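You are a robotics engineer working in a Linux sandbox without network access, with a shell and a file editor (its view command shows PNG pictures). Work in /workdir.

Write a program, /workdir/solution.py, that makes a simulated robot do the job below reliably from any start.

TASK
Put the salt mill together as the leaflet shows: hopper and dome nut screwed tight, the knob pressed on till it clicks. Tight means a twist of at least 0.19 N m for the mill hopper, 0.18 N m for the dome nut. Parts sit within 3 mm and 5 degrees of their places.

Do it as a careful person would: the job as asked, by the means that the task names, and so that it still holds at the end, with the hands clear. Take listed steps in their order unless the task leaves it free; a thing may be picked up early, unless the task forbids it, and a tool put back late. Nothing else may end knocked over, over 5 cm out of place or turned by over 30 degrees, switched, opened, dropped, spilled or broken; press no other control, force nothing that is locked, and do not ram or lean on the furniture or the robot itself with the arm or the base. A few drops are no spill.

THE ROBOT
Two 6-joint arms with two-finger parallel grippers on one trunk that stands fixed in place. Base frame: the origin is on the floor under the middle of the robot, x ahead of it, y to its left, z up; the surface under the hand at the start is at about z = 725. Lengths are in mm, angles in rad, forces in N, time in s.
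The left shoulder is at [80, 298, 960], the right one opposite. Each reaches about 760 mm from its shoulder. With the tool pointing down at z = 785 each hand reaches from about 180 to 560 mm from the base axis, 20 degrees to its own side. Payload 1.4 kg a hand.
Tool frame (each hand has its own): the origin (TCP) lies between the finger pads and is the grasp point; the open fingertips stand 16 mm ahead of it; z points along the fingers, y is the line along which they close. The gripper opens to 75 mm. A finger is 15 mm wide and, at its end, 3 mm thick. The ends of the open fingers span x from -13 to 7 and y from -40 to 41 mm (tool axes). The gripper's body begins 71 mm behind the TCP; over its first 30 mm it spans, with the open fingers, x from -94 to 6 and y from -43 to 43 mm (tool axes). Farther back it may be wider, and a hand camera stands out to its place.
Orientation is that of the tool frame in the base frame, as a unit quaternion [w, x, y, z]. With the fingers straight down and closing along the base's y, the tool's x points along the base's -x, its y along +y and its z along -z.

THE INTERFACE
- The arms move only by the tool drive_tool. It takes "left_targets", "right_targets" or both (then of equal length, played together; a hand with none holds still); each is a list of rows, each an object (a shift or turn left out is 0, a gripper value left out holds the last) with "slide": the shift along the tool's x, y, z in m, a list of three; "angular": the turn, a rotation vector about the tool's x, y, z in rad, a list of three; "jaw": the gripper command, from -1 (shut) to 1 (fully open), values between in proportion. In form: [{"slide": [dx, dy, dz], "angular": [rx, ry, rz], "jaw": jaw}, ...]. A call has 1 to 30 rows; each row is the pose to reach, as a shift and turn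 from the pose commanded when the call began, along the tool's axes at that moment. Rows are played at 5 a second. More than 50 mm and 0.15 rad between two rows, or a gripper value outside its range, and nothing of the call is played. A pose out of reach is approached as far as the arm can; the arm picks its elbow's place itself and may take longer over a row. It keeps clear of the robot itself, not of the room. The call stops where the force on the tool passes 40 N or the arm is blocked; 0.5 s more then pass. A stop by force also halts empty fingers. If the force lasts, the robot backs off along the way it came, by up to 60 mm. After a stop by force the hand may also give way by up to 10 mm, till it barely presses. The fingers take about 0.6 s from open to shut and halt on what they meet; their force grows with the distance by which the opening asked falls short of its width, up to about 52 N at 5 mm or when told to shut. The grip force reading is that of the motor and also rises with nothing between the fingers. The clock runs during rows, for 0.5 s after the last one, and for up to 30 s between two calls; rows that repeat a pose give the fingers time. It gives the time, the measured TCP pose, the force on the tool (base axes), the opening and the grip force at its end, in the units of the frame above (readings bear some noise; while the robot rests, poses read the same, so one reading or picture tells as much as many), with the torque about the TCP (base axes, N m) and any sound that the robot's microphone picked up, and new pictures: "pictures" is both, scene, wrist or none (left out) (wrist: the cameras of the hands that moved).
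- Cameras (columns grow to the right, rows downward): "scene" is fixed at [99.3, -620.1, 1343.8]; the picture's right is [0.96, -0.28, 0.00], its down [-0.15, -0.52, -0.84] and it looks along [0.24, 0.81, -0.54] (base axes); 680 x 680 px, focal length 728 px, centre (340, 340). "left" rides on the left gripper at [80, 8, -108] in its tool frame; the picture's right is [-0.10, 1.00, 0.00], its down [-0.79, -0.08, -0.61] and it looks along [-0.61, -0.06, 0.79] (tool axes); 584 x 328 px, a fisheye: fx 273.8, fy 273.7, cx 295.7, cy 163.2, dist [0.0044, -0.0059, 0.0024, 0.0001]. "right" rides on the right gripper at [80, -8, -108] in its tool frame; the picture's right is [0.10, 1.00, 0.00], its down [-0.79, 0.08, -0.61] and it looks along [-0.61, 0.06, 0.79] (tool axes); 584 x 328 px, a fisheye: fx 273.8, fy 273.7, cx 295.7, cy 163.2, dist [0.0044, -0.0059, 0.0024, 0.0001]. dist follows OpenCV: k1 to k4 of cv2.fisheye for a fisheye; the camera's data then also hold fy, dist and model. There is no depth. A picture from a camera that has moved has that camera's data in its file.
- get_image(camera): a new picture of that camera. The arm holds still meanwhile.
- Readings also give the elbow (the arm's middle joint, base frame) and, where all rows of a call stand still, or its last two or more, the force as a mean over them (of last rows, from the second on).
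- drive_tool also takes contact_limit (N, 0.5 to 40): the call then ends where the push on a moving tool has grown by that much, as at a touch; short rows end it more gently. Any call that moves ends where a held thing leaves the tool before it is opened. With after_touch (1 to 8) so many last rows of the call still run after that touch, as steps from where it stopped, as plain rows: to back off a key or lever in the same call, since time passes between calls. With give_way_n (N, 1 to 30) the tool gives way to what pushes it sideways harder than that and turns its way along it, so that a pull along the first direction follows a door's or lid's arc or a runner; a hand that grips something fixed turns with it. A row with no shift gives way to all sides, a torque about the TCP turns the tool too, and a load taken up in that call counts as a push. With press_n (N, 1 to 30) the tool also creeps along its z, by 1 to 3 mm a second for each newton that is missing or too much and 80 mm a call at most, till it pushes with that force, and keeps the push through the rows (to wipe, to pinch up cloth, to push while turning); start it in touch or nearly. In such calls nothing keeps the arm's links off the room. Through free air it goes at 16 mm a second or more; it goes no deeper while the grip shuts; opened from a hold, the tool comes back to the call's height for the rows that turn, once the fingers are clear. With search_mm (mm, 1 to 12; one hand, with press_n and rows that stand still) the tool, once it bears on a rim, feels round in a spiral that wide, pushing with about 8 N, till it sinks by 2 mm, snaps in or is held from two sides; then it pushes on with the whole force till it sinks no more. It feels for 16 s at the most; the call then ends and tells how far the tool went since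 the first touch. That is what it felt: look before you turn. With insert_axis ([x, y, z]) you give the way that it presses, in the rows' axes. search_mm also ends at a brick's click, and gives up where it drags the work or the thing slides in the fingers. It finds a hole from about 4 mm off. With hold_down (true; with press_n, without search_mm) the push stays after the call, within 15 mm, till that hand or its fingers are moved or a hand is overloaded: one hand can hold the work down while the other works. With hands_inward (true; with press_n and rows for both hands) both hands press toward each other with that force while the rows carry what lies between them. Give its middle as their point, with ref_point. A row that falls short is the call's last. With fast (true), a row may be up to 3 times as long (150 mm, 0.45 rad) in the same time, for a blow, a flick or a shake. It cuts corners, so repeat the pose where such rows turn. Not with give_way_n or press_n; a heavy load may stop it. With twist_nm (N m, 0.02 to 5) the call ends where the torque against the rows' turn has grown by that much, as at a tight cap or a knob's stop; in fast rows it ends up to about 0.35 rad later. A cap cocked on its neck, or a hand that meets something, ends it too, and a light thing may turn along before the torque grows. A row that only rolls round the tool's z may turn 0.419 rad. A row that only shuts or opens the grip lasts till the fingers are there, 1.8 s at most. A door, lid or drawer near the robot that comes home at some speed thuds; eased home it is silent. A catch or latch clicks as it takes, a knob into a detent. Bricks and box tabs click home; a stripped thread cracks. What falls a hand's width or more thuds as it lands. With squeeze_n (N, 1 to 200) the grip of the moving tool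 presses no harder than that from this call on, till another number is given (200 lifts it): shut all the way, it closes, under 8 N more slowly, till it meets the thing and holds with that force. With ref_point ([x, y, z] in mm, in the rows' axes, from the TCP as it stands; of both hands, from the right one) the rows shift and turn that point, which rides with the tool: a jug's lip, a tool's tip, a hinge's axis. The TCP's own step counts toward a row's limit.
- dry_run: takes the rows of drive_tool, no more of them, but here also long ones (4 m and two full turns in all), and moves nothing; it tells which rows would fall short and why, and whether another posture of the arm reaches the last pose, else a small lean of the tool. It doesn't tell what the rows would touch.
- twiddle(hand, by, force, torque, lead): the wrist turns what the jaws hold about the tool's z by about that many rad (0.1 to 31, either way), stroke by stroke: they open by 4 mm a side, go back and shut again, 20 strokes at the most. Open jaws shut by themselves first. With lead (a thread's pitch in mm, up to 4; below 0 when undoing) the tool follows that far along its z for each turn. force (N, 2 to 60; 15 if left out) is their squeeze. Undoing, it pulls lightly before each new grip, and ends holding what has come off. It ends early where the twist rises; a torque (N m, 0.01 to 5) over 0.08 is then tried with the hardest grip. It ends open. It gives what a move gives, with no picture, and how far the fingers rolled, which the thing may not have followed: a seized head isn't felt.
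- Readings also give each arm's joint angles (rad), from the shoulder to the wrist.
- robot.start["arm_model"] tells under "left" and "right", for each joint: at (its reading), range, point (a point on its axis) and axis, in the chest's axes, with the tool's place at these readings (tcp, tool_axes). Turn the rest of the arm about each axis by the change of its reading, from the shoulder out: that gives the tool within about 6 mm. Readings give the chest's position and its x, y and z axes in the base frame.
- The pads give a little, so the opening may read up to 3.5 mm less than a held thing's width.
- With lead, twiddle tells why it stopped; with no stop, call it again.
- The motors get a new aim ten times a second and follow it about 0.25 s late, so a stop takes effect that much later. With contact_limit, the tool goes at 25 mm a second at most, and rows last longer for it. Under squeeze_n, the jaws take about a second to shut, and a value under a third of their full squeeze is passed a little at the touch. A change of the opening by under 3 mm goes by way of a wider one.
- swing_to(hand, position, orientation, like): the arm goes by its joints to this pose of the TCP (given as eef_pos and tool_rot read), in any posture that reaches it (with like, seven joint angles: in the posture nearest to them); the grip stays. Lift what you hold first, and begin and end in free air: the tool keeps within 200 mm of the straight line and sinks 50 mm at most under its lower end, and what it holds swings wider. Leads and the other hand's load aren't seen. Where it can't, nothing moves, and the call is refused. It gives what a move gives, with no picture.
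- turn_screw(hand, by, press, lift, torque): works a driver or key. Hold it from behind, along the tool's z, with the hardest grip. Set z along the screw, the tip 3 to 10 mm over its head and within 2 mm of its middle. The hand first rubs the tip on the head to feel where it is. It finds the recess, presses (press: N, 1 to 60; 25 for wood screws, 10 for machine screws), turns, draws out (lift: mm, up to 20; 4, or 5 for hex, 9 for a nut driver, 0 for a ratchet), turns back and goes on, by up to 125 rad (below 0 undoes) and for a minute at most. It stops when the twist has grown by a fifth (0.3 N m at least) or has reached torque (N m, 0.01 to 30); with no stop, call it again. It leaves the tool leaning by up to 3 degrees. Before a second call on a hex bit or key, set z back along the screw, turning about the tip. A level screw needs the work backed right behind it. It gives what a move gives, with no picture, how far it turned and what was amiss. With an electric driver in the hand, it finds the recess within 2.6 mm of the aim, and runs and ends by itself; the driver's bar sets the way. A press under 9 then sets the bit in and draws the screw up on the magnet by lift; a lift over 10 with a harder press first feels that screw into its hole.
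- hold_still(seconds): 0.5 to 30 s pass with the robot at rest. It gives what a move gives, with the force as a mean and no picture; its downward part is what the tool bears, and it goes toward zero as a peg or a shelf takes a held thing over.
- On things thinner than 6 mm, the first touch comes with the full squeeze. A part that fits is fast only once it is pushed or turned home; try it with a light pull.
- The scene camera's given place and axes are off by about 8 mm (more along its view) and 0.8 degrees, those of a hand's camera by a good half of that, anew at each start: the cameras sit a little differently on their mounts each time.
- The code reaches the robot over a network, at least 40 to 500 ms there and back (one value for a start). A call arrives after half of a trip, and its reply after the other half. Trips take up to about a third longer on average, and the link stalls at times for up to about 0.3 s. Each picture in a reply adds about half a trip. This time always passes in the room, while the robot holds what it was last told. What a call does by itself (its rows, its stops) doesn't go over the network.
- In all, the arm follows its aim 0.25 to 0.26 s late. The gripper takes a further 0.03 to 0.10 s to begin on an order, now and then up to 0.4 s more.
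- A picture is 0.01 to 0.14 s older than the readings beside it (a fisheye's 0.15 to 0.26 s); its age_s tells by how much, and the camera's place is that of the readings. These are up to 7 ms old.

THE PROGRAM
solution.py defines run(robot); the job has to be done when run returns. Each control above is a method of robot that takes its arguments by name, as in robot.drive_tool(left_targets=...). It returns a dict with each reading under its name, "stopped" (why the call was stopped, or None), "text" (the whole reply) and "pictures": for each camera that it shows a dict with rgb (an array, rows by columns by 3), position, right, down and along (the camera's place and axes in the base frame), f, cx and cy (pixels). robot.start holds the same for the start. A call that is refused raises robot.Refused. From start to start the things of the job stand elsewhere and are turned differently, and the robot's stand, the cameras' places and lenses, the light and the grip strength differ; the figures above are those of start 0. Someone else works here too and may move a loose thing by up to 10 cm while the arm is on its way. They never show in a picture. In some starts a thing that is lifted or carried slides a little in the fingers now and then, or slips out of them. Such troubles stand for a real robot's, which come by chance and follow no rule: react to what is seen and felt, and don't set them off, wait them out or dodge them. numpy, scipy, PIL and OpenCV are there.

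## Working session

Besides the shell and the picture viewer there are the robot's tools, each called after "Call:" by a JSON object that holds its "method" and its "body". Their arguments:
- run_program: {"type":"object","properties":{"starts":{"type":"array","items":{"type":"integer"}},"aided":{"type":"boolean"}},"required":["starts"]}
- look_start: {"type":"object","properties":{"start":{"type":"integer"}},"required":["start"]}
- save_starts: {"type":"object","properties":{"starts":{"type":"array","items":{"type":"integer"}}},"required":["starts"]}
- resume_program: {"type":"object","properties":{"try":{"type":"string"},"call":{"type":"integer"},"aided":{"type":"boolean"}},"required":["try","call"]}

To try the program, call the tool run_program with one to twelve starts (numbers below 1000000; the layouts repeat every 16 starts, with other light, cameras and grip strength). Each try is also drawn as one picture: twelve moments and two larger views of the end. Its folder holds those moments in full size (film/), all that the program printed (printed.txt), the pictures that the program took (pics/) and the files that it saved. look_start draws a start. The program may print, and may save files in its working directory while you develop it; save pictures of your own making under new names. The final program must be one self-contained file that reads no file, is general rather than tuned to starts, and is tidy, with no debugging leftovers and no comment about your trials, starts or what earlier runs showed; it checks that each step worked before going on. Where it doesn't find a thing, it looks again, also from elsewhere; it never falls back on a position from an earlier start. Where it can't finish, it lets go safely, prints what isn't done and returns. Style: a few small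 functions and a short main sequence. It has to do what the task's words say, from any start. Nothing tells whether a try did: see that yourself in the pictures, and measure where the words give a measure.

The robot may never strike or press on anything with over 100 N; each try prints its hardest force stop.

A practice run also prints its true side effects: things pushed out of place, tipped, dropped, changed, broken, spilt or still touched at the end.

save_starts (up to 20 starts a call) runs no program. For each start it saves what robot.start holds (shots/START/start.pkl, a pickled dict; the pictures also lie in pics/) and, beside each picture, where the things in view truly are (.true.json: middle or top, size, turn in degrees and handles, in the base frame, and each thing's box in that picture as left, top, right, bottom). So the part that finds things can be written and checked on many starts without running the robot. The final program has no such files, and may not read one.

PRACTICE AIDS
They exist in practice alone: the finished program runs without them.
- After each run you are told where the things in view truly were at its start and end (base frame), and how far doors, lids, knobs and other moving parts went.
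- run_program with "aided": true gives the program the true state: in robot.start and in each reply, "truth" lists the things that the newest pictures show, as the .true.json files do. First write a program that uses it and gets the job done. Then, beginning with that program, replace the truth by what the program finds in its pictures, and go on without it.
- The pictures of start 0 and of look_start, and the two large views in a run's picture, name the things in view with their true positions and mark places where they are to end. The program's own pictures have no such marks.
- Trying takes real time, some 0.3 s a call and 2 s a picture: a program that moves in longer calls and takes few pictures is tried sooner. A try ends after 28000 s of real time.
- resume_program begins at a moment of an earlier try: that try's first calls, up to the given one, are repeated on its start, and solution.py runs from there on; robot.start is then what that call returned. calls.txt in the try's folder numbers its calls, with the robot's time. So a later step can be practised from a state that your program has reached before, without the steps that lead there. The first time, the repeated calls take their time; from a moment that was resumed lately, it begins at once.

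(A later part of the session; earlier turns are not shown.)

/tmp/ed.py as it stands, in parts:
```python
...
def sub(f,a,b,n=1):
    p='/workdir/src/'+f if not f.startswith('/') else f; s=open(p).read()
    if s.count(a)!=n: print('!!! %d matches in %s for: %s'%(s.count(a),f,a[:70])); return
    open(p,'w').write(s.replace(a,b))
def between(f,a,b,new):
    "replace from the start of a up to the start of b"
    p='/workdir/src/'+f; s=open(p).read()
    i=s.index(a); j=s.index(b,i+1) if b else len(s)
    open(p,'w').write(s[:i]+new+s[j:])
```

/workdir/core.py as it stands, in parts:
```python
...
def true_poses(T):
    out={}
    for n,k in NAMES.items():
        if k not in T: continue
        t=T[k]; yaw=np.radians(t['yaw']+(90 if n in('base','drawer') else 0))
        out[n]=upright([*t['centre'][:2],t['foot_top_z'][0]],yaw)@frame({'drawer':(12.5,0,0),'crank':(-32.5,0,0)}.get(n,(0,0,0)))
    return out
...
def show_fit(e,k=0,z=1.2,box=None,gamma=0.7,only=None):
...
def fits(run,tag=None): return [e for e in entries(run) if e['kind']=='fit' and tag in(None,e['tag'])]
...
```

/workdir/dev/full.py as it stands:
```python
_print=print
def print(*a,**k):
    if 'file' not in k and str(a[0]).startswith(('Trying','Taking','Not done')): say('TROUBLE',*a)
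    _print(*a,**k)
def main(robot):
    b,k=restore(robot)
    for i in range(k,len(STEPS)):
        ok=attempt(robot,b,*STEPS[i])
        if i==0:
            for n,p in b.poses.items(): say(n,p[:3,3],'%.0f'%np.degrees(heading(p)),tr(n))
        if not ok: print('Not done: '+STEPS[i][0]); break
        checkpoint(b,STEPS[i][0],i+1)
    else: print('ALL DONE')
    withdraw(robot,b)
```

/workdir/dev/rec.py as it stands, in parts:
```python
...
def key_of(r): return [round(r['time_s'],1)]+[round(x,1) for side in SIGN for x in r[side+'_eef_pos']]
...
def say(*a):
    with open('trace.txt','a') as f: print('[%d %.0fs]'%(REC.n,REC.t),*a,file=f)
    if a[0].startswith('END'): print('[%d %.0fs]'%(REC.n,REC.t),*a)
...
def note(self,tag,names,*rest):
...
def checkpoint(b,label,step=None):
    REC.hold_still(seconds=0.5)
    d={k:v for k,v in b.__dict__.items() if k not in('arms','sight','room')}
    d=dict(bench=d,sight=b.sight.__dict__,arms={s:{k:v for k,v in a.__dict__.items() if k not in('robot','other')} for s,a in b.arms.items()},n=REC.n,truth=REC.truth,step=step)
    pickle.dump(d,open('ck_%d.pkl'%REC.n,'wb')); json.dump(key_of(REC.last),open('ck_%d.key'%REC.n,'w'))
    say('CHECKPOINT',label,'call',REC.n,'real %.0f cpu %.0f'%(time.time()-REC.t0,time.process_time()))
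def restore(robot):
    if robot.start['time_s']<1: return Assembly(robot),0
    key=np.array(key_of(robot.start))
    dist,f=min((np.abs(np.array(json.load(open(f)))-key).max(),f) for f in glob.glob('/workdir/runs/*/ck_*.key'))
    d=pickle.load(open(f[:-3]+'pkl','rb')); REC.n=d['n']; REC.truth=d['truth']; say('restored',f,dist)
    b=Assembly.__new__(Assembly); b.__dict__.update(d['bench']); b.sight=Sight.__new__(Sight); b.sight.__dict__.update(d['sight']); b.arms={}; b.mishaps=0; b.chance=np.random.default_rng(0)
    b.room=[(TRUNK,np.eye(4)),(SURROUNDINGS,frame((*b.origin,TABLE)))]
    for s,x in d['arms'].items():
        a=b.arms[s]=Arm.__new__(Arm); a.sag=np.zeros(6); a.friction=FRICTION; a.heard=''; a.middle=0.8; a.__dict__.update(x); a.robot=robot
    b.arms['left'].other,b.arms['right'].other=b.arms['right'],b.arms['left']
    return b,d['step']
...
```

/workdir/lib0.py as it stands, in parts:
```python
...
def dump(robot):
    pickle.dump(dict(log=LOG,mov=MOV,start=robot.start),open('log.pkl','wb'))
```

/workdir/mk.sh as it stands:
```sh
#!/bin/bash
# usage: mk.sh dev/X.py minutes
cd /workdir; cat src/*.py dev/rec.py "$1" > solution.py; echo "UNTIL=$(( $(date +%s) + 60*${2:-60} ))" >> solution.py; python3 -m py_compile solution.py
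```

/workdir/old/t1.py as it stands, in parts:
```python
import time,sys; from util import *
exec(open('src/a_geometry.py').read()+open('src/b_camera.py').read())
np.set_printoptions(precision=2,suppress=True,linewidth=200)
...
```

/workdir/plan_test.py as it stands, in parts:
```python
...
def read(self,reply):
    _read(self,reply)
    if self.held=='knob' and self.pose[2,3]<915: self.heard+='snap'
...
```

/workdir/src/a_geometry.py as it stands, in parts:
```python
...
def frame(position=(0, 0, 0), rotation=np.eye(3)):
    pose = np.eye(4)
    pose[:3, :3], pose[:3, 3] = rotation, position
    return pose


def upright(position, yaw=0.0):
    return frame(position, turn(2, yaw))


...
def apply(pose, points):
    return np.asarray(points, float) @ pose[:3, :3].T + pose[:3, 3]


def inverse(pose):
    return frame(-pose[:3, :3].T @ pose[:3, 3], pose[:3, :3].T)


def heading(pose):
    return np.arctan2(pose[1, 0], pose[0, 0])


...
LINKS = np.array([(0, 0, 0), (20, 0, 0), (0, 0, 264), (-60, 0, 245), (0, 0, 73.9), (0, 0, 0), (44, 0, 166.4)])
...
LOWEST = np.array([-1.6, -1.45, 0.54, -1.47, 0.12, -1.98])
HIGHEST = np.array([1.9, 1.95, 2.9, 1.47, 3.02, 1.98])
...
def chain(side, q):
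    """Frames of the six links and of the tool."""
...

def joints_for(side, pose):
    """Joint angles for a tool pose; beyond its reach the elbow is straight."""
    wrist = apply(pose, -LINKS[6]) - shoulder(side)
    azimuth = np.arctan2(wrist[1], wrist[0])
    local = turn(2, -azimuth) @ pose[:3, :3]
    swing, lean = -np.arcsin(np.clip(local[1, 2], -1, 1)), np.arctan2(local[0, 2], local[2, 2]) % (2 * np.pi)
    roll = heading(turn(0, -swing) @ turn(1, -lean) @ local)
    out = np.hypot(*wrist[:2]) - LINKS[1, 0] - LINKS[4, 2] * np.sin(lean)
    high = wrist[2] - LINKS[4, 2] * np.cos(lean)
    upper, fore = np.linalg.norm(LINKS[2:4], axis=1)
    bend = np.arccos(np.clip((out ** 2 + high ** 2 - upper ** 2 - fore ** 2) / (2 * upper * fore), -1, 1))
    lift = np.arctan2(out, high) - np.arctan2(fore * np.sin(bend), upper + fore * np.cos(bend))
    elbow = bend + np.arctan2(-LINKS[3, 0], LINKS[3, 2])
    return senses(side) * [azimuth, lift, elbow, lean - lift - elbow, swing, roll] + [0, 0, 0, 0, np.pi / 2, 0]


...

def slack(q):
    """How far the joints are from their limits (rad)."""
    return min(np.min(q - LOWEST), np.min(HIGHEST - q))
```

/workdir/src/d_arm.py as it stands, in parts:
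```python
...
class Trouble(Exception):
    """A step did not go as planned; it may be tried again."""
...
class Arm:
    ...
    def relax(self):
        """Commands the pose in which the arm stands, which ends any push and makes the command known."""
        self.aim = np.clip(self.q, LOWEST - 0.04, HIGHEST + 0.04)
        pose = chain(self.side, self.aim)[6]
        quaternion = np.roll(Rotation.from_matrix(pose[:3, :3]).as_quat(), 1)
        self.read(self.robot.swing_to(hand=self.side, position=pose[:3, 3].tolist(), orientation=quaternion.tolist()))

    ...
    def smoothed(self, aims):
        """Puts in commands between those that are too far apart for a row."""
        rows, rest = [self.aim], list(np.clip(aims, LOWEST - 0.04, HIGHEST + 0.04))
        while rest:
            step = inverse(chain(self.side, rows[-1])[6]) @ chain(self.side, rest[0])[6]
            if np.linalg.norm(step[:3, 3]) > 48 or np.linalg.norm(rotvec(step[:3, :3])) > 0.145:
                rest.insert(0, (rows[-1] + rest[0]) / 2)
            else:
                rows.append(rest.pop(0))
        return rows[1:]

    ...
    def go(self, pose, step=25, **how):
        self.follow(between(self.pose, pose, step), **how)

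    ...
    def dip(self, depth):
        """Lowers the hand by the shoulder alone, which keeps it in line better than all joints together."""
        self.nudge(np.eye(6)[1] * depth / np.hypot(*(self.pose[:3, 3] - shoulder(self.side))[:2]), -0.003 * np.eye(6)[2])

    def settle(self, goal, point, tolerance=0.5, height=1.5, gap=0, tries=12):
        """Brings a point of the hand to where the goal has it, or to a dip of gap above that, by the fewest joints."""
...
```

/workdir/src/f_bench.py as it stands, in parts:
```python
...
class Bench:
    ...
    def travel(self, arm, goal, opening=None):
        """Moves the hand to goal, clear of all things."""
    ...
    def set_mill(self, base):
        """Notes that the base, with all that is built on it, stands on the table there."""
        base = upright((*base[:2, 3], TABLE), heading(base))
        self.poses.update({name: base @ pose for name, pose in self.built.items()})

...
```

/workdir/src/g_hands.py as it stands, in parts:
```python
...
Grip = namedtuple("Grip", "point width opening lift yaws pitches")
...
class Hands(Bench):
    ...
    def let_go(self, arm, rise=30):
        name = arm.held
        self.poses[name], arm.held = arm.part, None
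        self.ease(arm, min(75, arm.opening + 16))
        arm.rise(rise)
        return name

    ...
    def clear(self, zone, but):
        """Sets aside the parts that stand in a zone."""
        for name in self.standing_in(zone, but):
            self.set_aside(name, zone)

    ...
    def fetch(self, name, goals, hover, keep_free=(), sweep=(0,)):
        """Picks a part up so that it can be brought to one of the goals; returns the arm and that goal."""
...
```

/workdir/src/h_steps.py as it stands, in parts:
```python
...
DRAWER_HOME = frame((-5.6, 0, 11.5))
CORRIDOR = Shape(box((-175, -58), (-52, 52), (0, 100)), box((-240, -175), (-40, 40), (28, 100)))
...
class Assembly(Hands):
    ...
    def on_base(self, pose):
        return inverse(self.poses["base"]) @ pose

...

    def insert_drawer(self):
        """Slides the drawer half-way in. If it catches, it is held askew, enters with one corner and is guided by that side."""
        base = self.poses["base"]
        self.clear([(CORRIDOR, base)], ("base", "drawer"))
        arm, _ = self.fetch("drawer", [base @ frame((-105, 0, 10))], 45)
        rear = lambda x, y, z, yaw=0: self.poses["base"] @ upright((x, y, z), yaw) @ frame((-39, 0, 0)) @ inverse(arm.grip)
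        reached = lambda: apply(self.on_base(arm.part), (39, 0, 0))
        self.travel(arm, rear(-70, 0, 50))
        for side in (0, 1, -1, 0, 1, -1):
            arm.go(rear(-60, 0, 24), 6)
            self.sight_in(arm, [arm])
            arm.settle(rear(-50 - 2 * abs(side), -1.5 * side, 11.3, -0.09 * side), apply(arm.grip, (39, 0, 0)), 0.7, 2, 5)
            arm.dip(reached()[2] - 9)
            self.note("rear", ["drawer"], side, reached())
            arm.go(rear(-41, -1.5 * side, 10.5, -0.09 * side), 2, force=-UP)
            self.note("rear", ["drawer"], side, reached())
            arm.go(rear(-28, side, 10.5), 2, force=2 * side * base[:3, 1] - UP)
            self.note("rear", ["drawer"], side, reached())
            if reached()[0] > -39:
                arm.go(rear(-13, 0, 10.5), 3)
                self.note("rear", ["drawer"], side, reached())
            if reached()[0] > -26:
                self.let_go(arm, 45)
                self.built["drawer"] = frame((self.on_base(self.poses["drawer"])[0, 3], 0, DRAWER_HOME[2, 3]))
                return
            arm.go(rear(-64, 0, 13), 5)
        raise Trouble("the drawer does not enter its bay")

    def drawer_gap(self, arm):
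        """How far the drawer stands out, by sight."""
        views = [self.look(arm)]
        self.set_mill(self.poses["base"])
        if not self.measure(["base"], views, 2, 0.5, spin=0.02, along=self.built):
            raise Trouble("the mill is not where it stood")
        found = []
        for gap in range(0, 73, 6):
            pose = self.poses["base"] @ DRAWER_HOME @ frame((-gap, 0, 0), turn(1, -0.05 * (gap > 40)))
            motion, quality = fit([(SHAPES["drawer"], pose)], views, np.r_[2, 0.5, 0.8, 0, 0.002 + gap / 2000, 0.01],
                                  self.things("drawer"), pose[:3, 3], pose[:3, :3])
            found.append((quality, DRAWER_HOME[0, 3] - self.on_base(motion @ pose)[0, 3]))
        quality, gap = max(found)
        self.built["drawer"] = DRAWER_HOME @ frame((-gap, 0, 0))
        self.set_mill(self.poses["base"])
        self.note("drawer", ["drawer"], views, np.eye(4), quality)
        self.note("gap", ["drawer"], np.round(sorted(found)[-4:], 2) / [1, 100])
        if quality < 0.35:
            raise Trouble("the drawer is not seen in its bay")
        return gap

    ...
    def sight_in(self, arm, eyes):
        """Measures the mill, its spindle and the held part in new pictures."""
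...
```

```bash
cd /workdir && cat > t.py <<'EOF'
from core import *
F=[e for e in fits('023_start31','measure') if e['n'] in (89,103,118,195) and e['names'][0]=='base']
ims=[show_fit(e,0,1.3) for e in F[:4]]
cv2.imwrite('v/a.png',np.vstack([np.hstack(ims[:2]),np.hstack(ims[2:4])])[...,::-1])
EOF
./py t.py; grep -h "measure base" runs/023_*/trace.txt | awk '{print $6}' | sort | uniq -c; sed -n 140,210p src/c_shapes.py
```

```text
      1 q0.28
      1 q0.31
      1 q0.33
      1 q0.35
      1 q0.40
      2 q0.41
      3 q0.42
      3 q0.44
      1 q0.45
      2 q0.46
      3 q0.47
      4 q0.48
      2 q0.49
      2 q0.50
      2 q0.52
      1 q0.53
      2 q0.54
      9 q0.55
      3 q0.56
      2 q0.58
      2 q0.59
      6 q0.60
      8 q0.61
      5 q0.62
     10 q0.63
      8 q0.64
     10 q0.65
      4 q0.66
      5 q0.67
      7 q0.68
      4 q0.69
      1 q0.70
      3 q0.71
      1 q0.72
      2 q0.73
      2 q0.75
      2 q0.77
    return apply(pose, np.vstack([solid.edges(apply(inverse(pose), eye), step) for solid in shape.solids])).transpose(1, 0, 2)


def outline(things, view, others):
    """Points on the visible edges of things, with their pixels and the edges' normals there."""
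    eye = view.pose[:3, 3]
    starts, ends = np.hstack([edges_of(shape, pose, eye, max(np.linalg.norm(eye - pose[:3, 3]) / 90, shape.half.min() / 7))
                              for shape, pose in things])
    points = (starts + ends) / 2
    pixels, along = view.pixels(points), view.pixels(ends) - view.pixels(starts)
    seen = view.shows(pixels) & (np.linalg.norm(along, axis=1) > 0.8)
    line = points[seen] + SIGHT_LINE * unit(eye - points[seen])
    seen[seen] = ((distance_to(things + others, line) > -0.6).all(0)
                  & (distance_to(hand_shapes(view.hand, view.opening), line[2:]) > 0.7).all(0))
    return points[seen], pixels[seen], unit(along[seen]) @ [[0, 1], [-1, 0]]


def edge_strength(view, pixels, normals, reach):
    """How strongly the picture shows an edge at half-pixel steps along the normals, from 0 to 1."""
    offsets = np.arange(-2 * reach - 1, 2 * reach + 2)[:, None] / 2
    lines = [pixels[:, None] + offsets * normals[:, None] + side * normals[:, None, ::-1] * [1, -1] for side in (-1.2, 0, 1.2)]
    colours = sum(cv2.remap(view.tones, line.astype(np.float32), None, cv2.INTER_CUBIC) for line in lines) / 3
    change = np.linalg.norm(colours[:, 2:] - colours[:, :-2], axis=2)
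    return change / (change + 0.5)


def fit(things, views, spread, others, pivot, axes=np.eye(3)):
    """Fits things as one body to the edges in views. spread is the uncertainty: 3 shifts along axes, 3 turns about pivot.

    The things may look a little wider than they are, and the later views may see them higher than the first.
    Returns the body's motion, and the share of the expected edges that were found, less what chance would give.
    """
    spread = np.r_[np.maximum(spread, 1e-5), 1.2, 0.25 / max(12, *(shape.half[:2].min() for shape, _ in things))]
    motion, change, step, chance = np.eye(4), np.zeros(8), np.zeros(8), np.random.default_rng(0)
    for reach, scales in ((16, (1, 1, 0.5, 0.25, 0.1)), (8, (0.2, 0.1)), (4, ())):
        slopes, strengths = [], []
        for view in views:
            lift = UP * (view is not views[0])
            points, pixels, normals = outline([(shape, moved(motion @ pose, change[6] * lift)) for shape, pose in things], view, others)
            if len(points):
                across, spokes = np.einsum("ni,nij->nj", normals, view.slopes(points)), points - pivot - axes @ change[:3]
                slopes.append(np.c_[across @ axes, np.cross(spokes, across) @ axes, across @ lift, (spokes * across)[:, :2].sum(1)])
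                strengths.append(edge_strength(view, pixels, normals, reach))
        if sum(map(len, slopes)) < 12:
            return np.eye(4), 0.0
        slopes, strengths = np.vstack(slopes), np.vstack(strengths)
        for scale in scales:
            tries = step + np.r_[np.zeros((1, 8)), chance.normal(size=(1200, 8))] * spread * scale
            cells = np.clip(np.round(2 * (tries @ slopes.T + reach)), 0, 4 * reach).astype(int)
            scores = strengths[np.arange(len(slopes)), cells].mean(1) - 0.004 * (((change + tries) / spread) ** 2).sum(1)
            step = tries[scores.argmax()]
        step, share = snap(slopes, strengths, step, change, spread)
        change[:7], step[:7] = change[:7] + step[:7], 0
        motion = frame(pivot + axes @ change[:3], rot(axes @ change[3:6])) @ frame(-pivot)
    return motion, share


def snap(slopes, strengths, step, change, spread):
    """Refines a step of the pose so that each point falls on the nearest edge."""
    before, middle, after = strengths[:, :-2], strengths[:, 1:-1], strengths[:, 2:]
    peaks = np.where((middle > before) & (middle >= after), middle, 0)
    places = np.arange(middle.shape[1]) - middle.shape[1] // 2 + (after - before) / np.maximum(4 * middle - 2 * before - 2 * after, 1e-6)
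    rows = np.arange(len(slopes))
    for width in (1.4, 1.0, 0.8, 0.7, 0.7):
        misses = places / 2 - (slopes @ step)[:, None]
        pulls = peaks ** 2 * np.exp(-0.5 * (misses / width) ** 2)
        miss, weight = misses[rows, pulls.argmax(1)], pulls.max(1) * 4
        step = step + np.linalg.solve(slopes.T @ (slopes * weight[:, None]) + np.diag(spread ** -2),
                                      slopes.T @ (weight * miss) - (change + step) / spread ** 2)
    clear = peaks > 0.3
    return step, (clear & (np.abs(misses) < 0.8)).any(1).mean() - 1.6 * (clear & (np.abs(misses) > 0.8)).mean()
```

View /workdir/v/a.png

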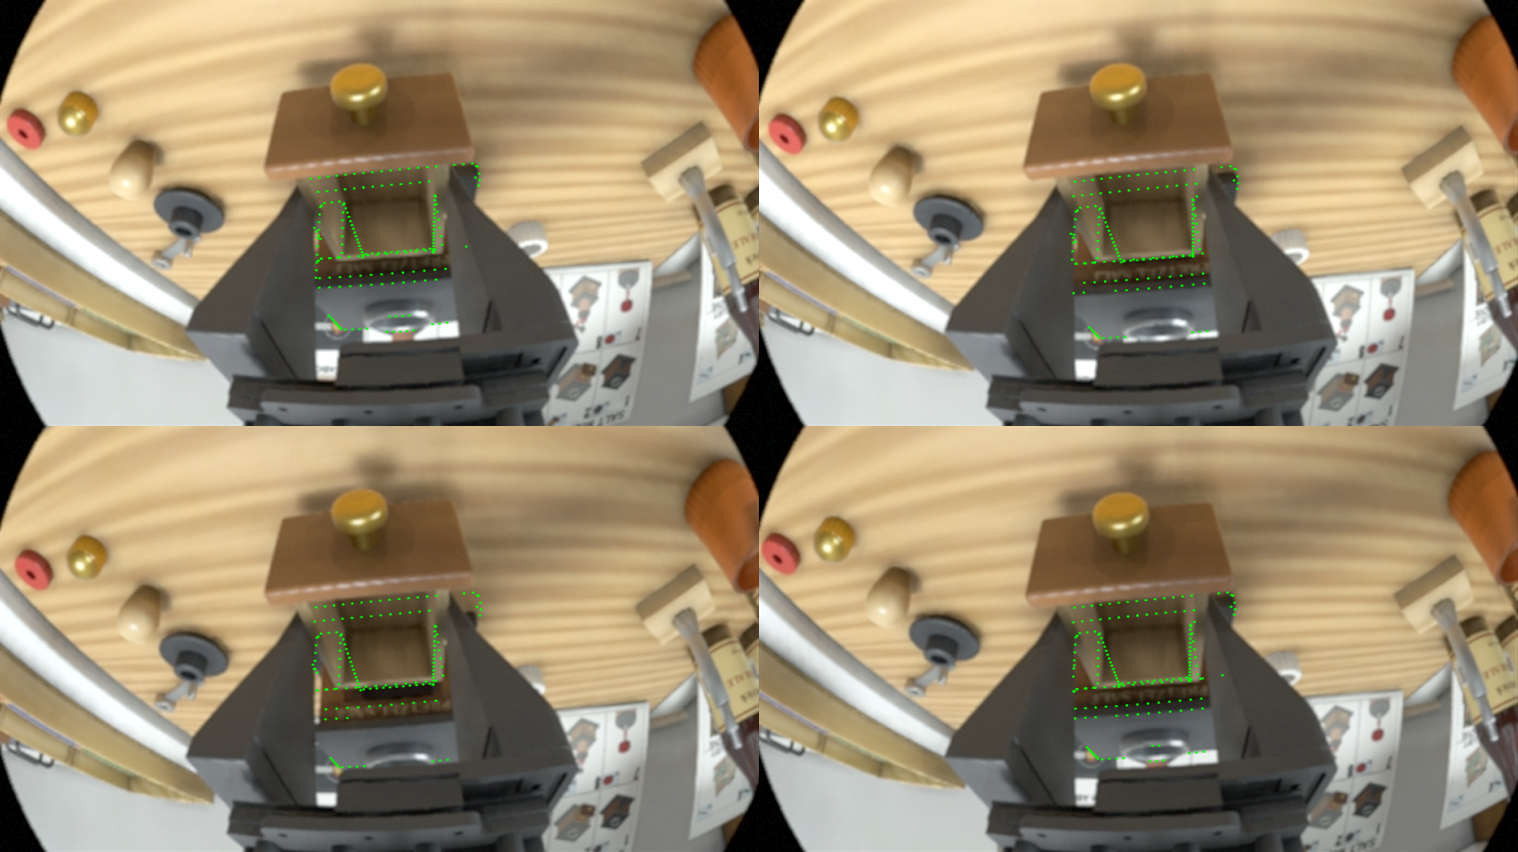

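```bash
cd /workdir && cat > t.py <<'EOF'
from core import *
for d in sorted(glob.glob('runs/023_*')):
    F=fits(d[5:]); fresh=False; out=[]
    for i,e in enumerate(F):
        if e['tag']=='measure' and e['names'][0]=='drawer': fresh=True
        if fresh and e['tag']=='measure' and e['names'][0]=='base' and len(e['views'])==1:
            g=[x for x in F[i:i+3] if x['tag']=='grip' and x['n']==e['n']]
            if not g: continue
            g=g[0]; fresh=False
            T=true_poses(e['truth']); w=g['motion']@g['poses']['drawer']; b0=e['poses']['base']; b1=e['motion']@b0
            rel=lambda b,w:(inverse(b)@w@[39,0,0,1])[:3]
            t=rel(T['base'],T['drawer'])
            print(d[-2:],e['n'],'q%.2f'%e['q'],'without',rel(b0,w)-t,'with',rel(upright((*b1[:2,3],725),heading(b1)),w)-t,'yaw err %.1f %.1f'%tuple(np.degrees(heading(inverse(b)@w)-heading(inverse(T['base'])@T['drawer'])) for b in (b0,b1)),g['views'][0]['side'])
EOF
./py t.py
```

```text
28 91 q0.71 without [-0.56 -0.18  0.61] with [-2.87  0.16  0.61] yaw err -0.0 0.1 left
28 190 q0.56 without [-0.2   0.69  1.15] with [-2.16  0.89  1.15] yaw err -0.2 -0.1 left
29 93 q0.63 without [-0.4  -0.1   0.77] with [-0.73  0.06  0.77] yaw err -0.6 -0.8 right
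30 80 q0.64 without [-1.69  0.06  0.61] with [1.09 0.07 0.61] yaw err -0.2 -0.1 left
30 181 q0.61 without [-0.55  0.07  1.22] with [-1.8  -0.04  1.22] yaw err 0.2 0.4 left
31 89 q0.64 without [ 1.45 -0.09 -0.1 ] with [ 0.38 -0.04 -0.1 ] yaw err 0.0 0.4 left
31 195 q0.45 without [ 0.75 -0.17  0.27] with [0.74 0.86 0.27] yaw err -0.2 -1.3 left
31 294 q0.48 without [-0.08  0.82  1.58] with [-2.8   0.97  1.58] yaw err 0.4 0.6 left
31 403 q0.55 without [1.13 0.4  1.77] with [-1.28  1.03  1.77] yaw err 0.5 0.5 left
32 78 q0.63 without [ 1.04  0.11 -0.52] with [-0.06  0.38 -0.52] yaw err -0.6 -0.8 left
32 179 q0.65 without [ 0.86 -0.08 -0.62] with [-1.14  0.44 -0.62] yaw err -0.6 -0.5 left
32 286 q0.77 without [ 0.49 -0.43  0.2 ] with [0.12 0.17 0.2 ] yaw err -0.4 -0.8 left
33 95 q0.58 without [-1.45 -0.3   0.98] with [-4.01 -0.12  0.98] yaw err 0.2 0.5 left
34 78 q0.61 without [-1.38 -0.64  0.74] with [-1.91 -0.16  0.74] yaw err 0.6 0.8 left
34 172 q0.69 without [-0.76 -0.24  0.67] with [-2.06  0.69  0.67] yaw err 0.4 -0.3 left
34 281 q0.66 without [-0.92 -0.28  0.23] with [-0.54  0.18  0.23] yaw err -0.1 0.1 left
36 92 q0.44 without [-0.68  0.98  1.66] with [-4.    0.98  1.66] yaw err 0.9 0.7 left
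37 109 q0.42 without [ 1.19 -0.31 -0.18] with [-2.46 -1.02 -0.18] yaw err -0.1 1.0 left
39 77 q0.68 without [-1.31  0.05  1.47] with [-3.86  0.64  1.47] yaw err 0.3 0.5 left
39 188 q0.65 without [0.12 0.   0.56] with [-1.24  0.32  0.56] yaw err 0.1 0.2 left
39 283 q0.62 without [-0.22  0.86  1.37] with [-2.51  1.06  1.37] yaw err 0.5 0.6 left
39 386 q0.65 without [-0.36  0.42  0.5 ] with [-2.94 -0.37  0.5 ] yaw err -0.4 0.7 left
42 63 q0.73 without [-0.02 -1.11  0.38] with [ 1.03 -0.58  0.38] yaw err -0.5 -0.7 right
43 95 q0.64 without [ 0.68 -0.19  1.13] with [-2.34 -0.43  1.13] yaw err -0.6 -0.9 right
```

```bash
cd /workdir && mkdir -p old/v023 && cp src/*.py old/v023/ && cat ed.py && cat > t.py <<'EOF'
from ed import *
sub('a_geometry','''def joints_for(side, pose):
    """Joint angles for a tool pose; beyond its reach the elbow is straight."""''','''def joints_for(side, pose, straightest=0.25):
    """Joint angles for a tool pose; one beyond the straightest elbow's reach is drawn back level."""''')
sub('a_geometry','''    bend = np.arccos(np.clip((out ** 2 + high ** 2 - upper ** 2 - fore ** 2) / (2 * upper * fore), -1, 1))
    lift = np.arctan2(out, high) - np.arctan2(fore * np.sin(bend), upper + fore * np.cos(bend))
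    elbow = bend + np.arctan2(-LINKS[3, 0], LINKS[3, 2])
''','''    crook = np.arctan2(-LINKS[3, 0], LINKS[3, 2])
    out = min(out, np.sqrt(max(upper ** 2 + fore ** 2 + 2 * upper * fore * np.cos(straightest - crook) - high ** 2, 0)))
    bend = np.arccos(np.clip((out ** 2 + high ** 2 - upper ** 2 - fore ** 2) / (2 * upper * fore), -1, 1))
    lift = np.arctan2(out, high) - np.arctan2(fore * np.sin(bend), upper + fore * np.cos(bend))
    elbow = bend + crook
''')
sub('a_geometry','''def slack(q):''','''def allowed(side, q):
    """The nearest command that the joints allow."""
    if q[2] < LOWEST[2] - 0.04:
        q = joints_for(side, chain(side, q)[6], LOWEST[2] - 0.04)
    return np.clip(q, LOWEST - 0.04, HIGHEST + 0.04)


def slack(q):''')
sub('d_arm','self.aim = np.clip(self.q, LOWEST - 0.04, HIGHEST + 0.04)','self.aim = allowed(self.side, self.q)')
sub('d_arm','list(np.clip(aims, LOWEST - 0.04, HIGHEST + 0.04))','[allowed(self.side, aim) for aim in aims]')
between('h_steps','    def insert_drawer(self):','    def drawer_gap(','''    def insert_drawer(self):
        """Slides the drawer half-way in. Held askew, it enters with one corner, is pressed to that side and is guided by it."""
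        self.clear([(CORRIDOR, self.poses["base"])], ("base", "drawer"))
        base = self.poses["base"]
        arm, _ = self.fetch("drawer", [base @ frame((-62, 0, 0))], 45)
        rear = lambda x, y, z, yaw=0: base @ upright((x, y, z), yaw) @ frame((-39, 0, 0)) @ inverse(arm.grip)
        reached = lambda: apply(self.on_base(arm.part), (39, 0, 0))
        self.travel(arm, rear(-70, 0, 50))
        for side in (-1, 1, -1, 1):
            askew, inward = -0.14 * side, side * base[:3, 1]
            arm.go(rear(-62, -3.5 * side, 22, askew), 6)
            self.sight_in(arm, [arm])
            self.set_mill(base)
            arm.settle(rear(-54.5, -3.5 * side, 11.3, askew), apply(arm.grip, (39, 0, 0)), 1.3, 2, 5)
            arm.dip(reached()[2] - 9.5)
            self.note("rear", ["drawer"], side, reached())
            level = np.clip(reached()[2], 10.5, 14) + 0.8
            for height in (level, level - 2.5, level + 1.5):
                arm.go(rear(-36, -3.5 * side, height, askew), 2)
                self.note("rear", ["drawer"], side, reached())
                if reached()[0] > -45:
                    break
            arm.go(rear(reached()[0] - 0.5, 1.5 * side, level, askew), 1.5, force=2.5 * inward)
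            self.note("rear", ["drawer"], side, reached())
            arm.go(rear(-26, 0, level, 0.8 * askew), 2, force=1.5 * inward)
            self.note("rear", ["drawer"], side, reached())
            if reached()[0] > -37:
                arm.go(rear(-16, 0, level), 2)
                self.note("rear", ["drawer"], side, reached())
            if reached()[0] > -28:
                self.let_go(arm, 45)
                self.built["drawer"] = frame((self.on_base(self.poses["drawer"])[0, 3], 0, DRAWER_HOME[2, 3]))
                return
            arm.go(rear(-64, 0, level), 5)
        raise Trouble("the drawer does not enter its bay")

''')
s=open('dev/rec.py').read()
s=s.replace("arms={s:{k:v for k,v in a.__dict__.items() if k not in('robot','other')}","arms={s:{k:(tuple(v) if k=='hold' and v else v) for k,v in a.__dict__.items() if k not in('robot','other')}")
s=s.replace("a.__dict__.update(x); a.robot=robot","a.__dict__.update(x); a.robot=robot; a.hold=a.hold and Grip(*a.hold)")
s=s.replace("    pickle.dump(d,open('ck_%d.pkl'%REC.n,'wb')); json.dump(key_of(REC.last),open('ck_%d.key'%REC.n,'w'))","    try: pickle.dump(d,open('ck_%d.pkl'%REC.n,'wb')); json.dump(key_of(REC.last),open('ck_%d.key'%REC.n,'w'))\n    except Exception as e: say('NO CHECKPOINT',repr(e))")
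open('dev/rec.py','w').write(s)
EOF
./py t.py; sed -n 80,140p core.py; cat plan_test.py mock.py
```

```text
import sys
def sub(f,a,b,n=1):
    p='/workdir/src/'+f if not f.startswith('/') else f; s=open(p).read()
    if s.count(a)!=n: print('!!! %d matches in %s for: %s'%(s.count(a),f,a[:70])); return
    open(p,'w').write(s.replace(a,b))
def between(f,a,b,new):
    "replace from the start of a up to the start of b"
    p='/workdir/src/'+f; s=open(p).read()
    i=s.index(a); j=s.index(b,i+1) if b else len(s)
    open(p,'w').write(s[:i]+new+s[j:])
    return out
def fake_arm(side):
    a=Arm.__new__(Arm); a.side=side; a.stand=np.eye(4); a.errors=USUAL_ERRORS; a.play=np.zeros(6); a.lag=np.zeros(6); a.held=None; a.sag=np.zeros(6); a.friction=FRICTION; a.opening=75; a.q=joints_for(side,mirrored(side,300,350,1020,0,10,0)); return a
def fake_bench():
    b=Assembly.__new__(Assembly); b.arms={s:fake_arm(s) for s in SIGN}; b.poses={}; b.room=[(TRUNK,np.eye(4))]; b.built=['base']; b.note=lambda *a:None; return b
def survey_of(run):
    views=[View(s,p,op,np.zeros(6),np.eye(4)) for n,s,p,op in pics_of(run)[:22]]
    b=fake_bench(); b.find_base(views); b.origin=b.poses['base'][:2,3]
    return b,views
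def load_ck(run,n):
    d=pickle.load(open(f'/workdir/runs/{run}/ck_{n}.pkl','rb')); b=fake_bench(); b.__dict__.update(d['bench']); b.sight=Sight.__new__(Sight); b.sight.__dict__.update(d['sight'])
    b.room=[(TRUNK,np.eye(4)),(SURROUNDINGS,frame((*b.origin,TABLE)))]
    for s,x in d['arms'].items(): b.arms[s].__dict__.update(x)
    return b
def qof(r,side): return joints_read(side,r)
def joint_log(run,aim0=None):
    "per call: n, side, aims (rows), q before, q after"
    aim=dict(aim0 or {}); q={}; out=[]
    for e in entries(run):
        if e['kind']!='call' or 'left_eef_pos' not in e['reply']: continue
        r=e['reply']; new={s:qof(r,s) for s in SIGN}
        if e['name']=='swing_to':
            s=e['kw']['hand']; aim[s]=joints_for(s,frame(e['kw']['position'],Rotation.from_quat(np.roll(e['kw']['orientation'],-1)).as_matrix()))
        for s in SIGN:
            if e['name']=='drive_tool' and s+'_targets' in e['kw'] and s in aim:
                P=chain(s,aim[s])[6]; A=[joints_for(s,P@frame(np.array(w['slide'])*1000,rot(w['angular']))) for w in e['kw'][s+'_targets']]
                out.append(dict(n=e['n'],side=s,aim0=aim[s],aims=np.array(A),q0=q.get(s),q=new[s],t=r['time_s'],e=e)); aim[s]=A[-1]
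        q=new
    return out
def edge_score(shape,sets,reach=2):
    "mean edge strength at the outline, slightly smoothed along the normal"
    tot=n=0
    for pose,views,others in sets:
        for v in views:
            P,px,nr=outline([(shape,pose)],v,others)
            if len(P):
                s=edge_strength(v,px,nr,reach); m=s.shape[1]//2
                tot+=(s[:,m]*0.5+(s[:,m-1]+s[:,m+1])*0.25-0.5*(s[:,0]+s[:,-1])).sum(); n+=len(P)
    return tot/max(n,1)
def tune(make,par,sets,spread,rounds=2,steps=(-2,-1.3,-.8,-.4,0,.4,.8,1.3,2),only=None):
    for r in range(rounds):
        sh=make(**par); qs=[]
        for s in sets:
            m,q=fit([(sh,s[0])],s[1],spread,s[2],s[0][:3,3]); s[0]=m@s[0]; qs.append(q)
        print('round',r,'q',np.round(qs,2),'z',np.round([s[0][2,3] for s in sets],1))
        for k in only or par:
            sc=np.array([edge_score(make(**{**par,k:par[k]+d}),sets) for d in steps]); i=sc.argmax(); d=steps[i]
            if 0<i<len(steps)-1:
                c=np.polyfit(steps[i-1:i+2],sc[i-1:i+2],2); d=-c[1]/2/c[0]
            par[k]=round(par[k]+d,2); print(' %s=%.1f(%.0f)'%(k,par[k],1e3*(sc.max()-np.median(sc))),end='')
        print(); steps=tuple(x*0.6 for x in steps)
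    return par
"all steps on true layouts against an ideal arm with no vision: planner feasibility"
import sys,json,pickle,os,glob,time,numpy as np
src=''.join(open(f).read() for f in sorted(glob.glob('/workdir/src/*.py'))); G={'__name__':'sol'}; exec(compile(src,'src','exec'),G); globals().update({k:v for k,v in G.items() if k[0]!='_'})
NAMES={'base':'salt mill base','drawer':'mill drawer','burr ring':'burr ring','spindle':'mill spindle','spindle rest':'spindle rest','hopper':'mill hopper','lid':'hopper lid','collar':'thrust collar','crank':'mill crank','dome nut':'dome nut','knob':'crank knob'}
def layout(s):
    T={}
    for f in glob.glob(f'/workdir/shots/{s}/pics/*.true.json'):
        X=json.load(open(f)); X=X['things'] if isinstance(X,dict) and 'things' in X else X
        T.update({t['name']:t for t in X})
    for run in glob.glob(f'/workdir/runs/0*_start*/ck_51.pkl'):
        if int(run.split('start')[1].split('/')[0])%16==s: T={**pickle.load(open(run,'rb'))['truth'],**T}
    out={}
    for n,k in NAMES.items():
        if k not in T: continue
        t=T[k]; yaw=np.radians(t['yaw']+(90 if n in('base','drawer') else 0))*(n in YAWS)
        out[n]=upright([*t['centre'][:2],t['foot_top_z'][0]],yaw)@frame({'drawer':(12.5,0,0),'crank':(-32.5,0,0)}.get(n,(0,0,0)))
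    if 'spindle' not in out and 'spindle rest' in out: out['spindle']=upright(out['spindle rest'][:3,3]+6*UP)
    return out
class Fake:
    Refused=RuntimeError
    def __init__(s):
        s.q={k:joints_for(k,mirrored(k,300,350,1020,0,10,0)) for k in SIGN}; s.aim=dict(s.q); s.op={k:75 for k in SIGN}; s.t=0; s.n=0; s.start=s.reply()
    def reply(s):
        r=dict(time_s=s.t,text='',stopped=None); s.n+=1
        for k,q in s.q.items():
            P=chain(k,q)[6]; r.update({k+'_eef_pos':P[:3,3].tolist(),k+'_tool_rot':np.roll(Rotation.from_matrix(P[:3,:3]).as_quat(),1),k+'_joint angles':np.insert(q,2,0),k+'_grip_width':s.op[k]})
        return r
    def drive_tool(s,**kw):
        for k in s.q:
            P=chain(k,s.aim[k])[6]
            for w in kw.get(k+'_targets',[]):
                s.aim[k]=joints_for(k,P@frame(np.array(w['slide'])*1000,rot(w['angular']))); s.q[k]=s.aim[k]-np.clip(s.aim[k]-s.q[k],-FRICTION,FRICTION); s.t+=0.2
                if 'jaw' in w: s.op[k]=(w['jaw']+1)*37.5 or WIDTH[0]
        s.t+=0.9; return s.reply()
    def swing_to(s,hand,**kw): s.aim[hand]=s.q[hand].copy(); s.t+=1; return s.reply()
WIDTH=[0]; LOG=[]; CNT=[0]
class V: support=0
def look(self,arm): v=V(); v.side=arm.side; v.hand=v.pose=arm.pose; return v
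_pick,_strokes,_aside,_watch,_read=Hands.pick,Assembly.strokes,Hands.set_aside,Assembly.watch,Arm.read
def pick(self,name,c):
    if c.arm: WIDTH[0]=c.grip.width-1; LOG.append('%s:%s%.0f'%(name[:4],c.arm.side[0],c.cost))
    return _pick(self,name,c)
def strokes(self,name,h):
    WIDTH[0]=GRIPS[name].width-1; r=_strokes(self,name,h); LOG.append('arc%.0f'%(r[2]-r[3])); return r
def aside(self,name,*a,**k): LOG.append('ASIDE'); return _aside(self,name,*a,**k)
def watch(self,*a):
    r=_watch(self,*a)
    if not r: LOG.append('NOWATCH')
    return r
def twist(self): CNT[0]+=1; return 0.2 if CNT[0]%10<8 else 0.9
def read(self,reply):
    _read(self,reply)
    if self.held=='knob' and self.pose[2,3]<915: self.heard+='snap'
Hands.pick,Assembly.strokes,Hands.set_aside,Assembly.watch,Arm.twist,Arm.read=pick,strokes,aside,watch,twist,read
Bench.look=look; Bench.measure=lambda *a,**k:True; Bench.measure_grip=lambda *a,**k:True; G['fit']=lambda *a,**k:(np.eye(4),0.5); Bench.note=lambda *a:None
Bench.search=lambda self:self.set_mill(self.poses['base'])
Assembly.drawer_gap=lambda self,arm:0
def test(s,seed=None,upto=99):
    LOG.clear(); robot=Fake(); b=Assembly(robot); b.poses=layout(s); b.origin=b.poses['base'][:2,3].copy(); b.room.append((SURROUNDINGS,frame((*b.origin,TABLE)))); t=time.time()
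    miss=[n for n in NAMES if n not in b.poses]
    if seed is not None:
        rng=np.random.default_rng(seed); b.poses={n:moved(p,np.r_[rng.normal(size=2)*[5,5],0]*0+np.r_[np.random.default_rng(seed).normal(size=2)*8,0]) for n,p in b.poses.items()}; b.origin=b.poses['base'][:2,3].copy(); b.room[1]=(SURROUNDINGS,frame((*b.origin,TABLE)))
    for label,step in STEPS[1:upto]:
        if not attempt(robot,b,label,step): LOG.append('FAILED '+label); break
    print(s,miss or '',' '.join(LOG),'| %d calls %.0fs cpu %.0f'%(robot.n,robot.t,time.time()-t),flush=True)
if __name__=='__main__':
    for s in eval(sys.argv[1]): test(s,*map(eval,sys.argv[2:]))
"runs solution.py's main from a checkpoint against an ideal arm with no vision, to catch coding errors"
import sys,json,pickle,os,numpy as np
src=open('/workdir/solution.py').read(); G={'__name__':'sol'}; exec(compile(src,'solution.py','exec'),G); globals().update({k:v for k,v in G.items() if k[0]!='_'})
ck=sys.argv[1]; D=pickle.load(open(ck+'.pkl','rb')); key=json.load(open(ck+'.key'))
os.makedirs('/tmp/mock',exist_ok=True); os.chdir('/tmp/mock'); open('trace.txt','w')
class Fake:
    Refused=RuntimeError
    def __init__(s):
        s.q={k:a['q'].copy() for k,a in D['arms'].items()}; s.aim={k:a['aim'].copy() for k,a in D['arms'].items()}; s.op={k:a['opening'] for k,a in D['arms'].items()}; s.t=key[0]; s.start=s.reply()
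    def reply(s):
        r=dict(time_s=s.t,text='',stopped=None)
        for k,q in s.q.items():
            P=chain(k,q)[6]; r.update({k+'_eef_pos':P[:3,3].tolist(),k+'_tool_rot':np.roll(Rotation.from_matrix(P[:3,:3]).as_quat(),1),k+'_joint angles':np.insert(q,2,0),k+'_grip_width':s.op[k],k+'_force':[0,0,0]})
        return r
    def drive_tool(s,**kw):
        for k in s.q:
            P=chain(k,s.aim[k])[6]
            for w in kw.get(k+'_targets',[]):
                s.aim[k]=joints_for(k,P@frame(np.array(w['slide'])*1000,rot(w['angular']))); s.q[k]=s.aim[k]-np.clip(s.aim[k]-s.q[k],-FRICTION,FRICTION); s.t+=0.2
                if 'jaw' in w: s.op[k]=(w['jaw']+1)*37.5 or WIDTH[0]
        s.t+=0.9; return s.reply()
    def swing_to(s,hand,**kw): s.aim[hand]=s.q[hand].copy(); s.t+=1; return s.reply()
    def hold_still(s,seconds): return s.reply()
WIDTH=[0]
class V: support=0
def look(self,arm): v=V(); v.side=arm.side; v.hand=v.pose=arm.pose; return v
def measure(self,names,*a,**k):
    return True
def widen(f):
    def g(self,name,*a,**k): WIDTH[0]=GRIPS[name].width-1; return f(self,name,*a,**k)
    return g
Hands.pick=widen(Hands.pick); Assembly.strokes=widen(Assembly.strokes)
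Bench.look=look; Bench.measure=measure; Bench.measure_grip=lambda *a,**k:True; G['fit']=lambda *a,**k:(np.eye(4),0.5)
if len(sys.argv)>2: exec(sys.argv[2])
G['run'](Fake())Traceback (most recent call last):
  File "/workdir/t.py", line 2, in <module>
    sub('a_geometry','''def joints_for(side, pose):
    ~~~^^^^^^^^^^^^^^^^^^^^^^^^^^^^^^^^^^^^^^^^^^^^
        """Joint angles for a tool pose; beyond its reach the elbow is straight."""''','''def joints_for(side, pose, straightest=0.25):
        ^^^^^^^^^^^^^^^^^^^^^^^^^^^^^^^^^^^^^^^^^^^^^^^^^^^^^^^^^^^^^^^^^^^^^^^^^^^^^^^^^^^^^^^^^^^^^^^^^^^^^^^^^^^^^^^^^^^^^^^^^^^^^^^
        """Joint angles for a tool pose; one beyond the straightest elbow's reach is drawn back level."""''')
        ^^^^^^^^^^^^^^^^^^^^^^^^^^^^^^^^^^^^^^^^^^^^^^^^^^^^^^^^^^^^^^^^^^^^^^^^^^^^^^^^^^^^^^^^^^^^^^^^^^^^^
  File "/workdir/ed.py", line 3, in sub
    p='/workdir/src/'+f if not f.startswith('/') else f; s=open(p).read()
                                                           ~~~~^^^
FileNotFoundError: [Errno 2] No such file or directory: '/workdir/src/a_geometry'
```

```bash
cd /workdir && cat > ed.py <<'EOF'
def path(f): return f if f.startswith('/') else '/workdir/src/'+f+('' if f.endswith('.py') else '.py')
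def sub(f,a,b,n=1):
    s=open(path(f)).read()
    if s.count(a)!=n: print('!!! %d matches in %s for: %s'%(s.count(a),f,a[:70])); return
    open(path(f),'w').write(s.replace(a,b))
def between(f,a,b,new):
    "replace from the start of a up to the start of b"
    s=open(path(f)).read()
    i=s.index(a); j=s.index(b,i+1) if b else len(s)
    open(path(f),'w').write(s[:i]+new+s[j:])
EOF
./py t.py; sed -i "s/    for s,x in d\['arms'\].items(): b.arms\[s\].__dict__.update(x)/    for s,x in d['arms'].items(): b.arms[s].__dict__.update(x); b.arms[s].hold=x.get('hold') and Grip(*x['hold'])/" core.py
(./py plan_test.py "range(0,16,2)" None 4 > /tmp/a.txt 2>&1 &  ./py plan_test.py "range(1,16,2)" None 4 > /tmp/b.txt 2>&1; wait); cat /tmp/a.txt /tmp/b.txt
```

```text
0  ASIDE dome:l0 draw:l3 ASIDE cran:r1 ASIDE dome:l0 base:r0 | 74 calls 170s cpu 6
2  ASIDE hopp:l0 draw:l1 ASIDE coll:r0 base:l2 | 62 calls 135s cpu 4
4  ASIDE lid:r0 ASIDE coll:l1 draw:l1 ASIDE cran:l2 ASIDE knob:l0 ASIDE lid:r0 base:l0 | 93 calls 214s cpu 9
6  ASIDE hopp:r0 ASIDE cran:l0 ASIDE draw:l2 draw:r1 ASIDE burr:l4 base:l2 | 85 calls 203s cpu 7
8  ASIDE knob:l0 draw:l1 ASIDE burr:l3 base:l0 | 59 calls 119s cpu 4
10  ASIDE draw:l1 draw:r1 ASIDE lid:l0 ASIDE coll:r0 base:l0 | 75 calls 172s cpu 7
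12  ASIDE hopp:r0 ASIDE knob:l0 draw:l1 base:l0 | 60 calls 130s cpu 4
14  ASIDE knob:l0 draw:l1 base:l0 | 49 calls 107s cpu 3
1  ASIDE knob:r0 ASIDE draw:l2 draw:r1 ASIDE burr:l2 ASIDE lid:r0 base:r0 | 84 calls 194s cpu 7
3  draw:l4 base:l0 | 39 calls 82s cpu 1
5  ASIDE draw:l1 draw:r1 ASIDE knob:r0 base:l0 | 64 calls 152s cpu 6
7  ASIDE cran:r0 draw:l1 base:l0 | 52 calls 116s cpu 4
9  ASIDE draw:r1 draw:l1 ASIDE lid:l0 ASIDE dome:l0 base:l0 | 75 calls 176s cpu 7
11  ASIDE knob:l0 draw:l1 ASIDE burr:l2 base:l0 | 59 calls 128s cpu 5
13  ASIDE lid:r0 ASIDE draw:r2 draw:r2 ASIDE cran:l6 base:r0 | 73 calls 171s cpu 7
15  ASIDE cran:r2 ASIDE draw:r2 draw:l1 base:r0 | 61 calls 140s cpu 5
```

```bash
cd /workdir && ./mk.sh dev/full.py 85 && timeout 300 ./py mock.py /workdir/runs/023_start30/ck_51 "Assembly.drawer_gap=lambda s,a:0; Bench.note=lambda *a:None; del STEPS; G['STEPS']=G['STEPS'][:5]" 2>&1 | tail; cat /tmp/mock/trace.txt | tail; ls /tmp/mock
```

```text
ALL DONE
[130 337s] END real 8 cpu 9
[51 159s] restored /workdir/runs/023_start30/ck_51.key 1.5000000000001137
[79 224s] CHECKPOINT put the drawer in call 79 real 3 cpu 4
[86 237s] CHECKPOINT push the drawer home call 86 real 3 cpu 4
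[113 297s] CHECKPOINT draw the base within reach call 113 real 6 cpu 7
[128 328s] CHECKPOINT put the burr ring in call 128 real 8 cpu 9
[130 337s] END real 8 cpu 9
ck_105.key
ck_105.pkl
ck_113.key
ck_113.pkl
ck_123.key
ck_123.pkl
ck_128.key
ck_128.pkl
ck_139.key
ck_139.pkl
ck_160.key
ck_160.pkl
ck_161.key
ck_161.pkl
ck_185.key
ck_185.pkl
ck_205.key
ck_205.pkl
ck_224.key
ck_224.pkl
ck_240.key
ck_240.pkl
ck_267.key
ck_267.pkl
ck_278.key
ck_278.pkl
ck_284.key
ck_284.pkl
ck_285.key
ck_285.pkl
ck_288.key
ck_288.pkl
ck_295.key
ck_295.pkl
ck_296.key
ck_296.pkl
ck_299.key
ck_299.pkl
ck_67.key
ck_67.pkl
ck_75.key
ck_75.pkl
ck_758.key
ck_758.pkl
ck_782.key
ck_782.pkl
ck_788.key
ck_788.pkl
ck_79.key
ck_79.pkl
ck_828.key
ck_828.pkl
ck_856.key
ck_856.pkl
ck_86.key
ck_86.pkl
ck_862.key
ck_862.pkl
ck_90.key
ck_90.pkl
log.pkl
trace.txt
```

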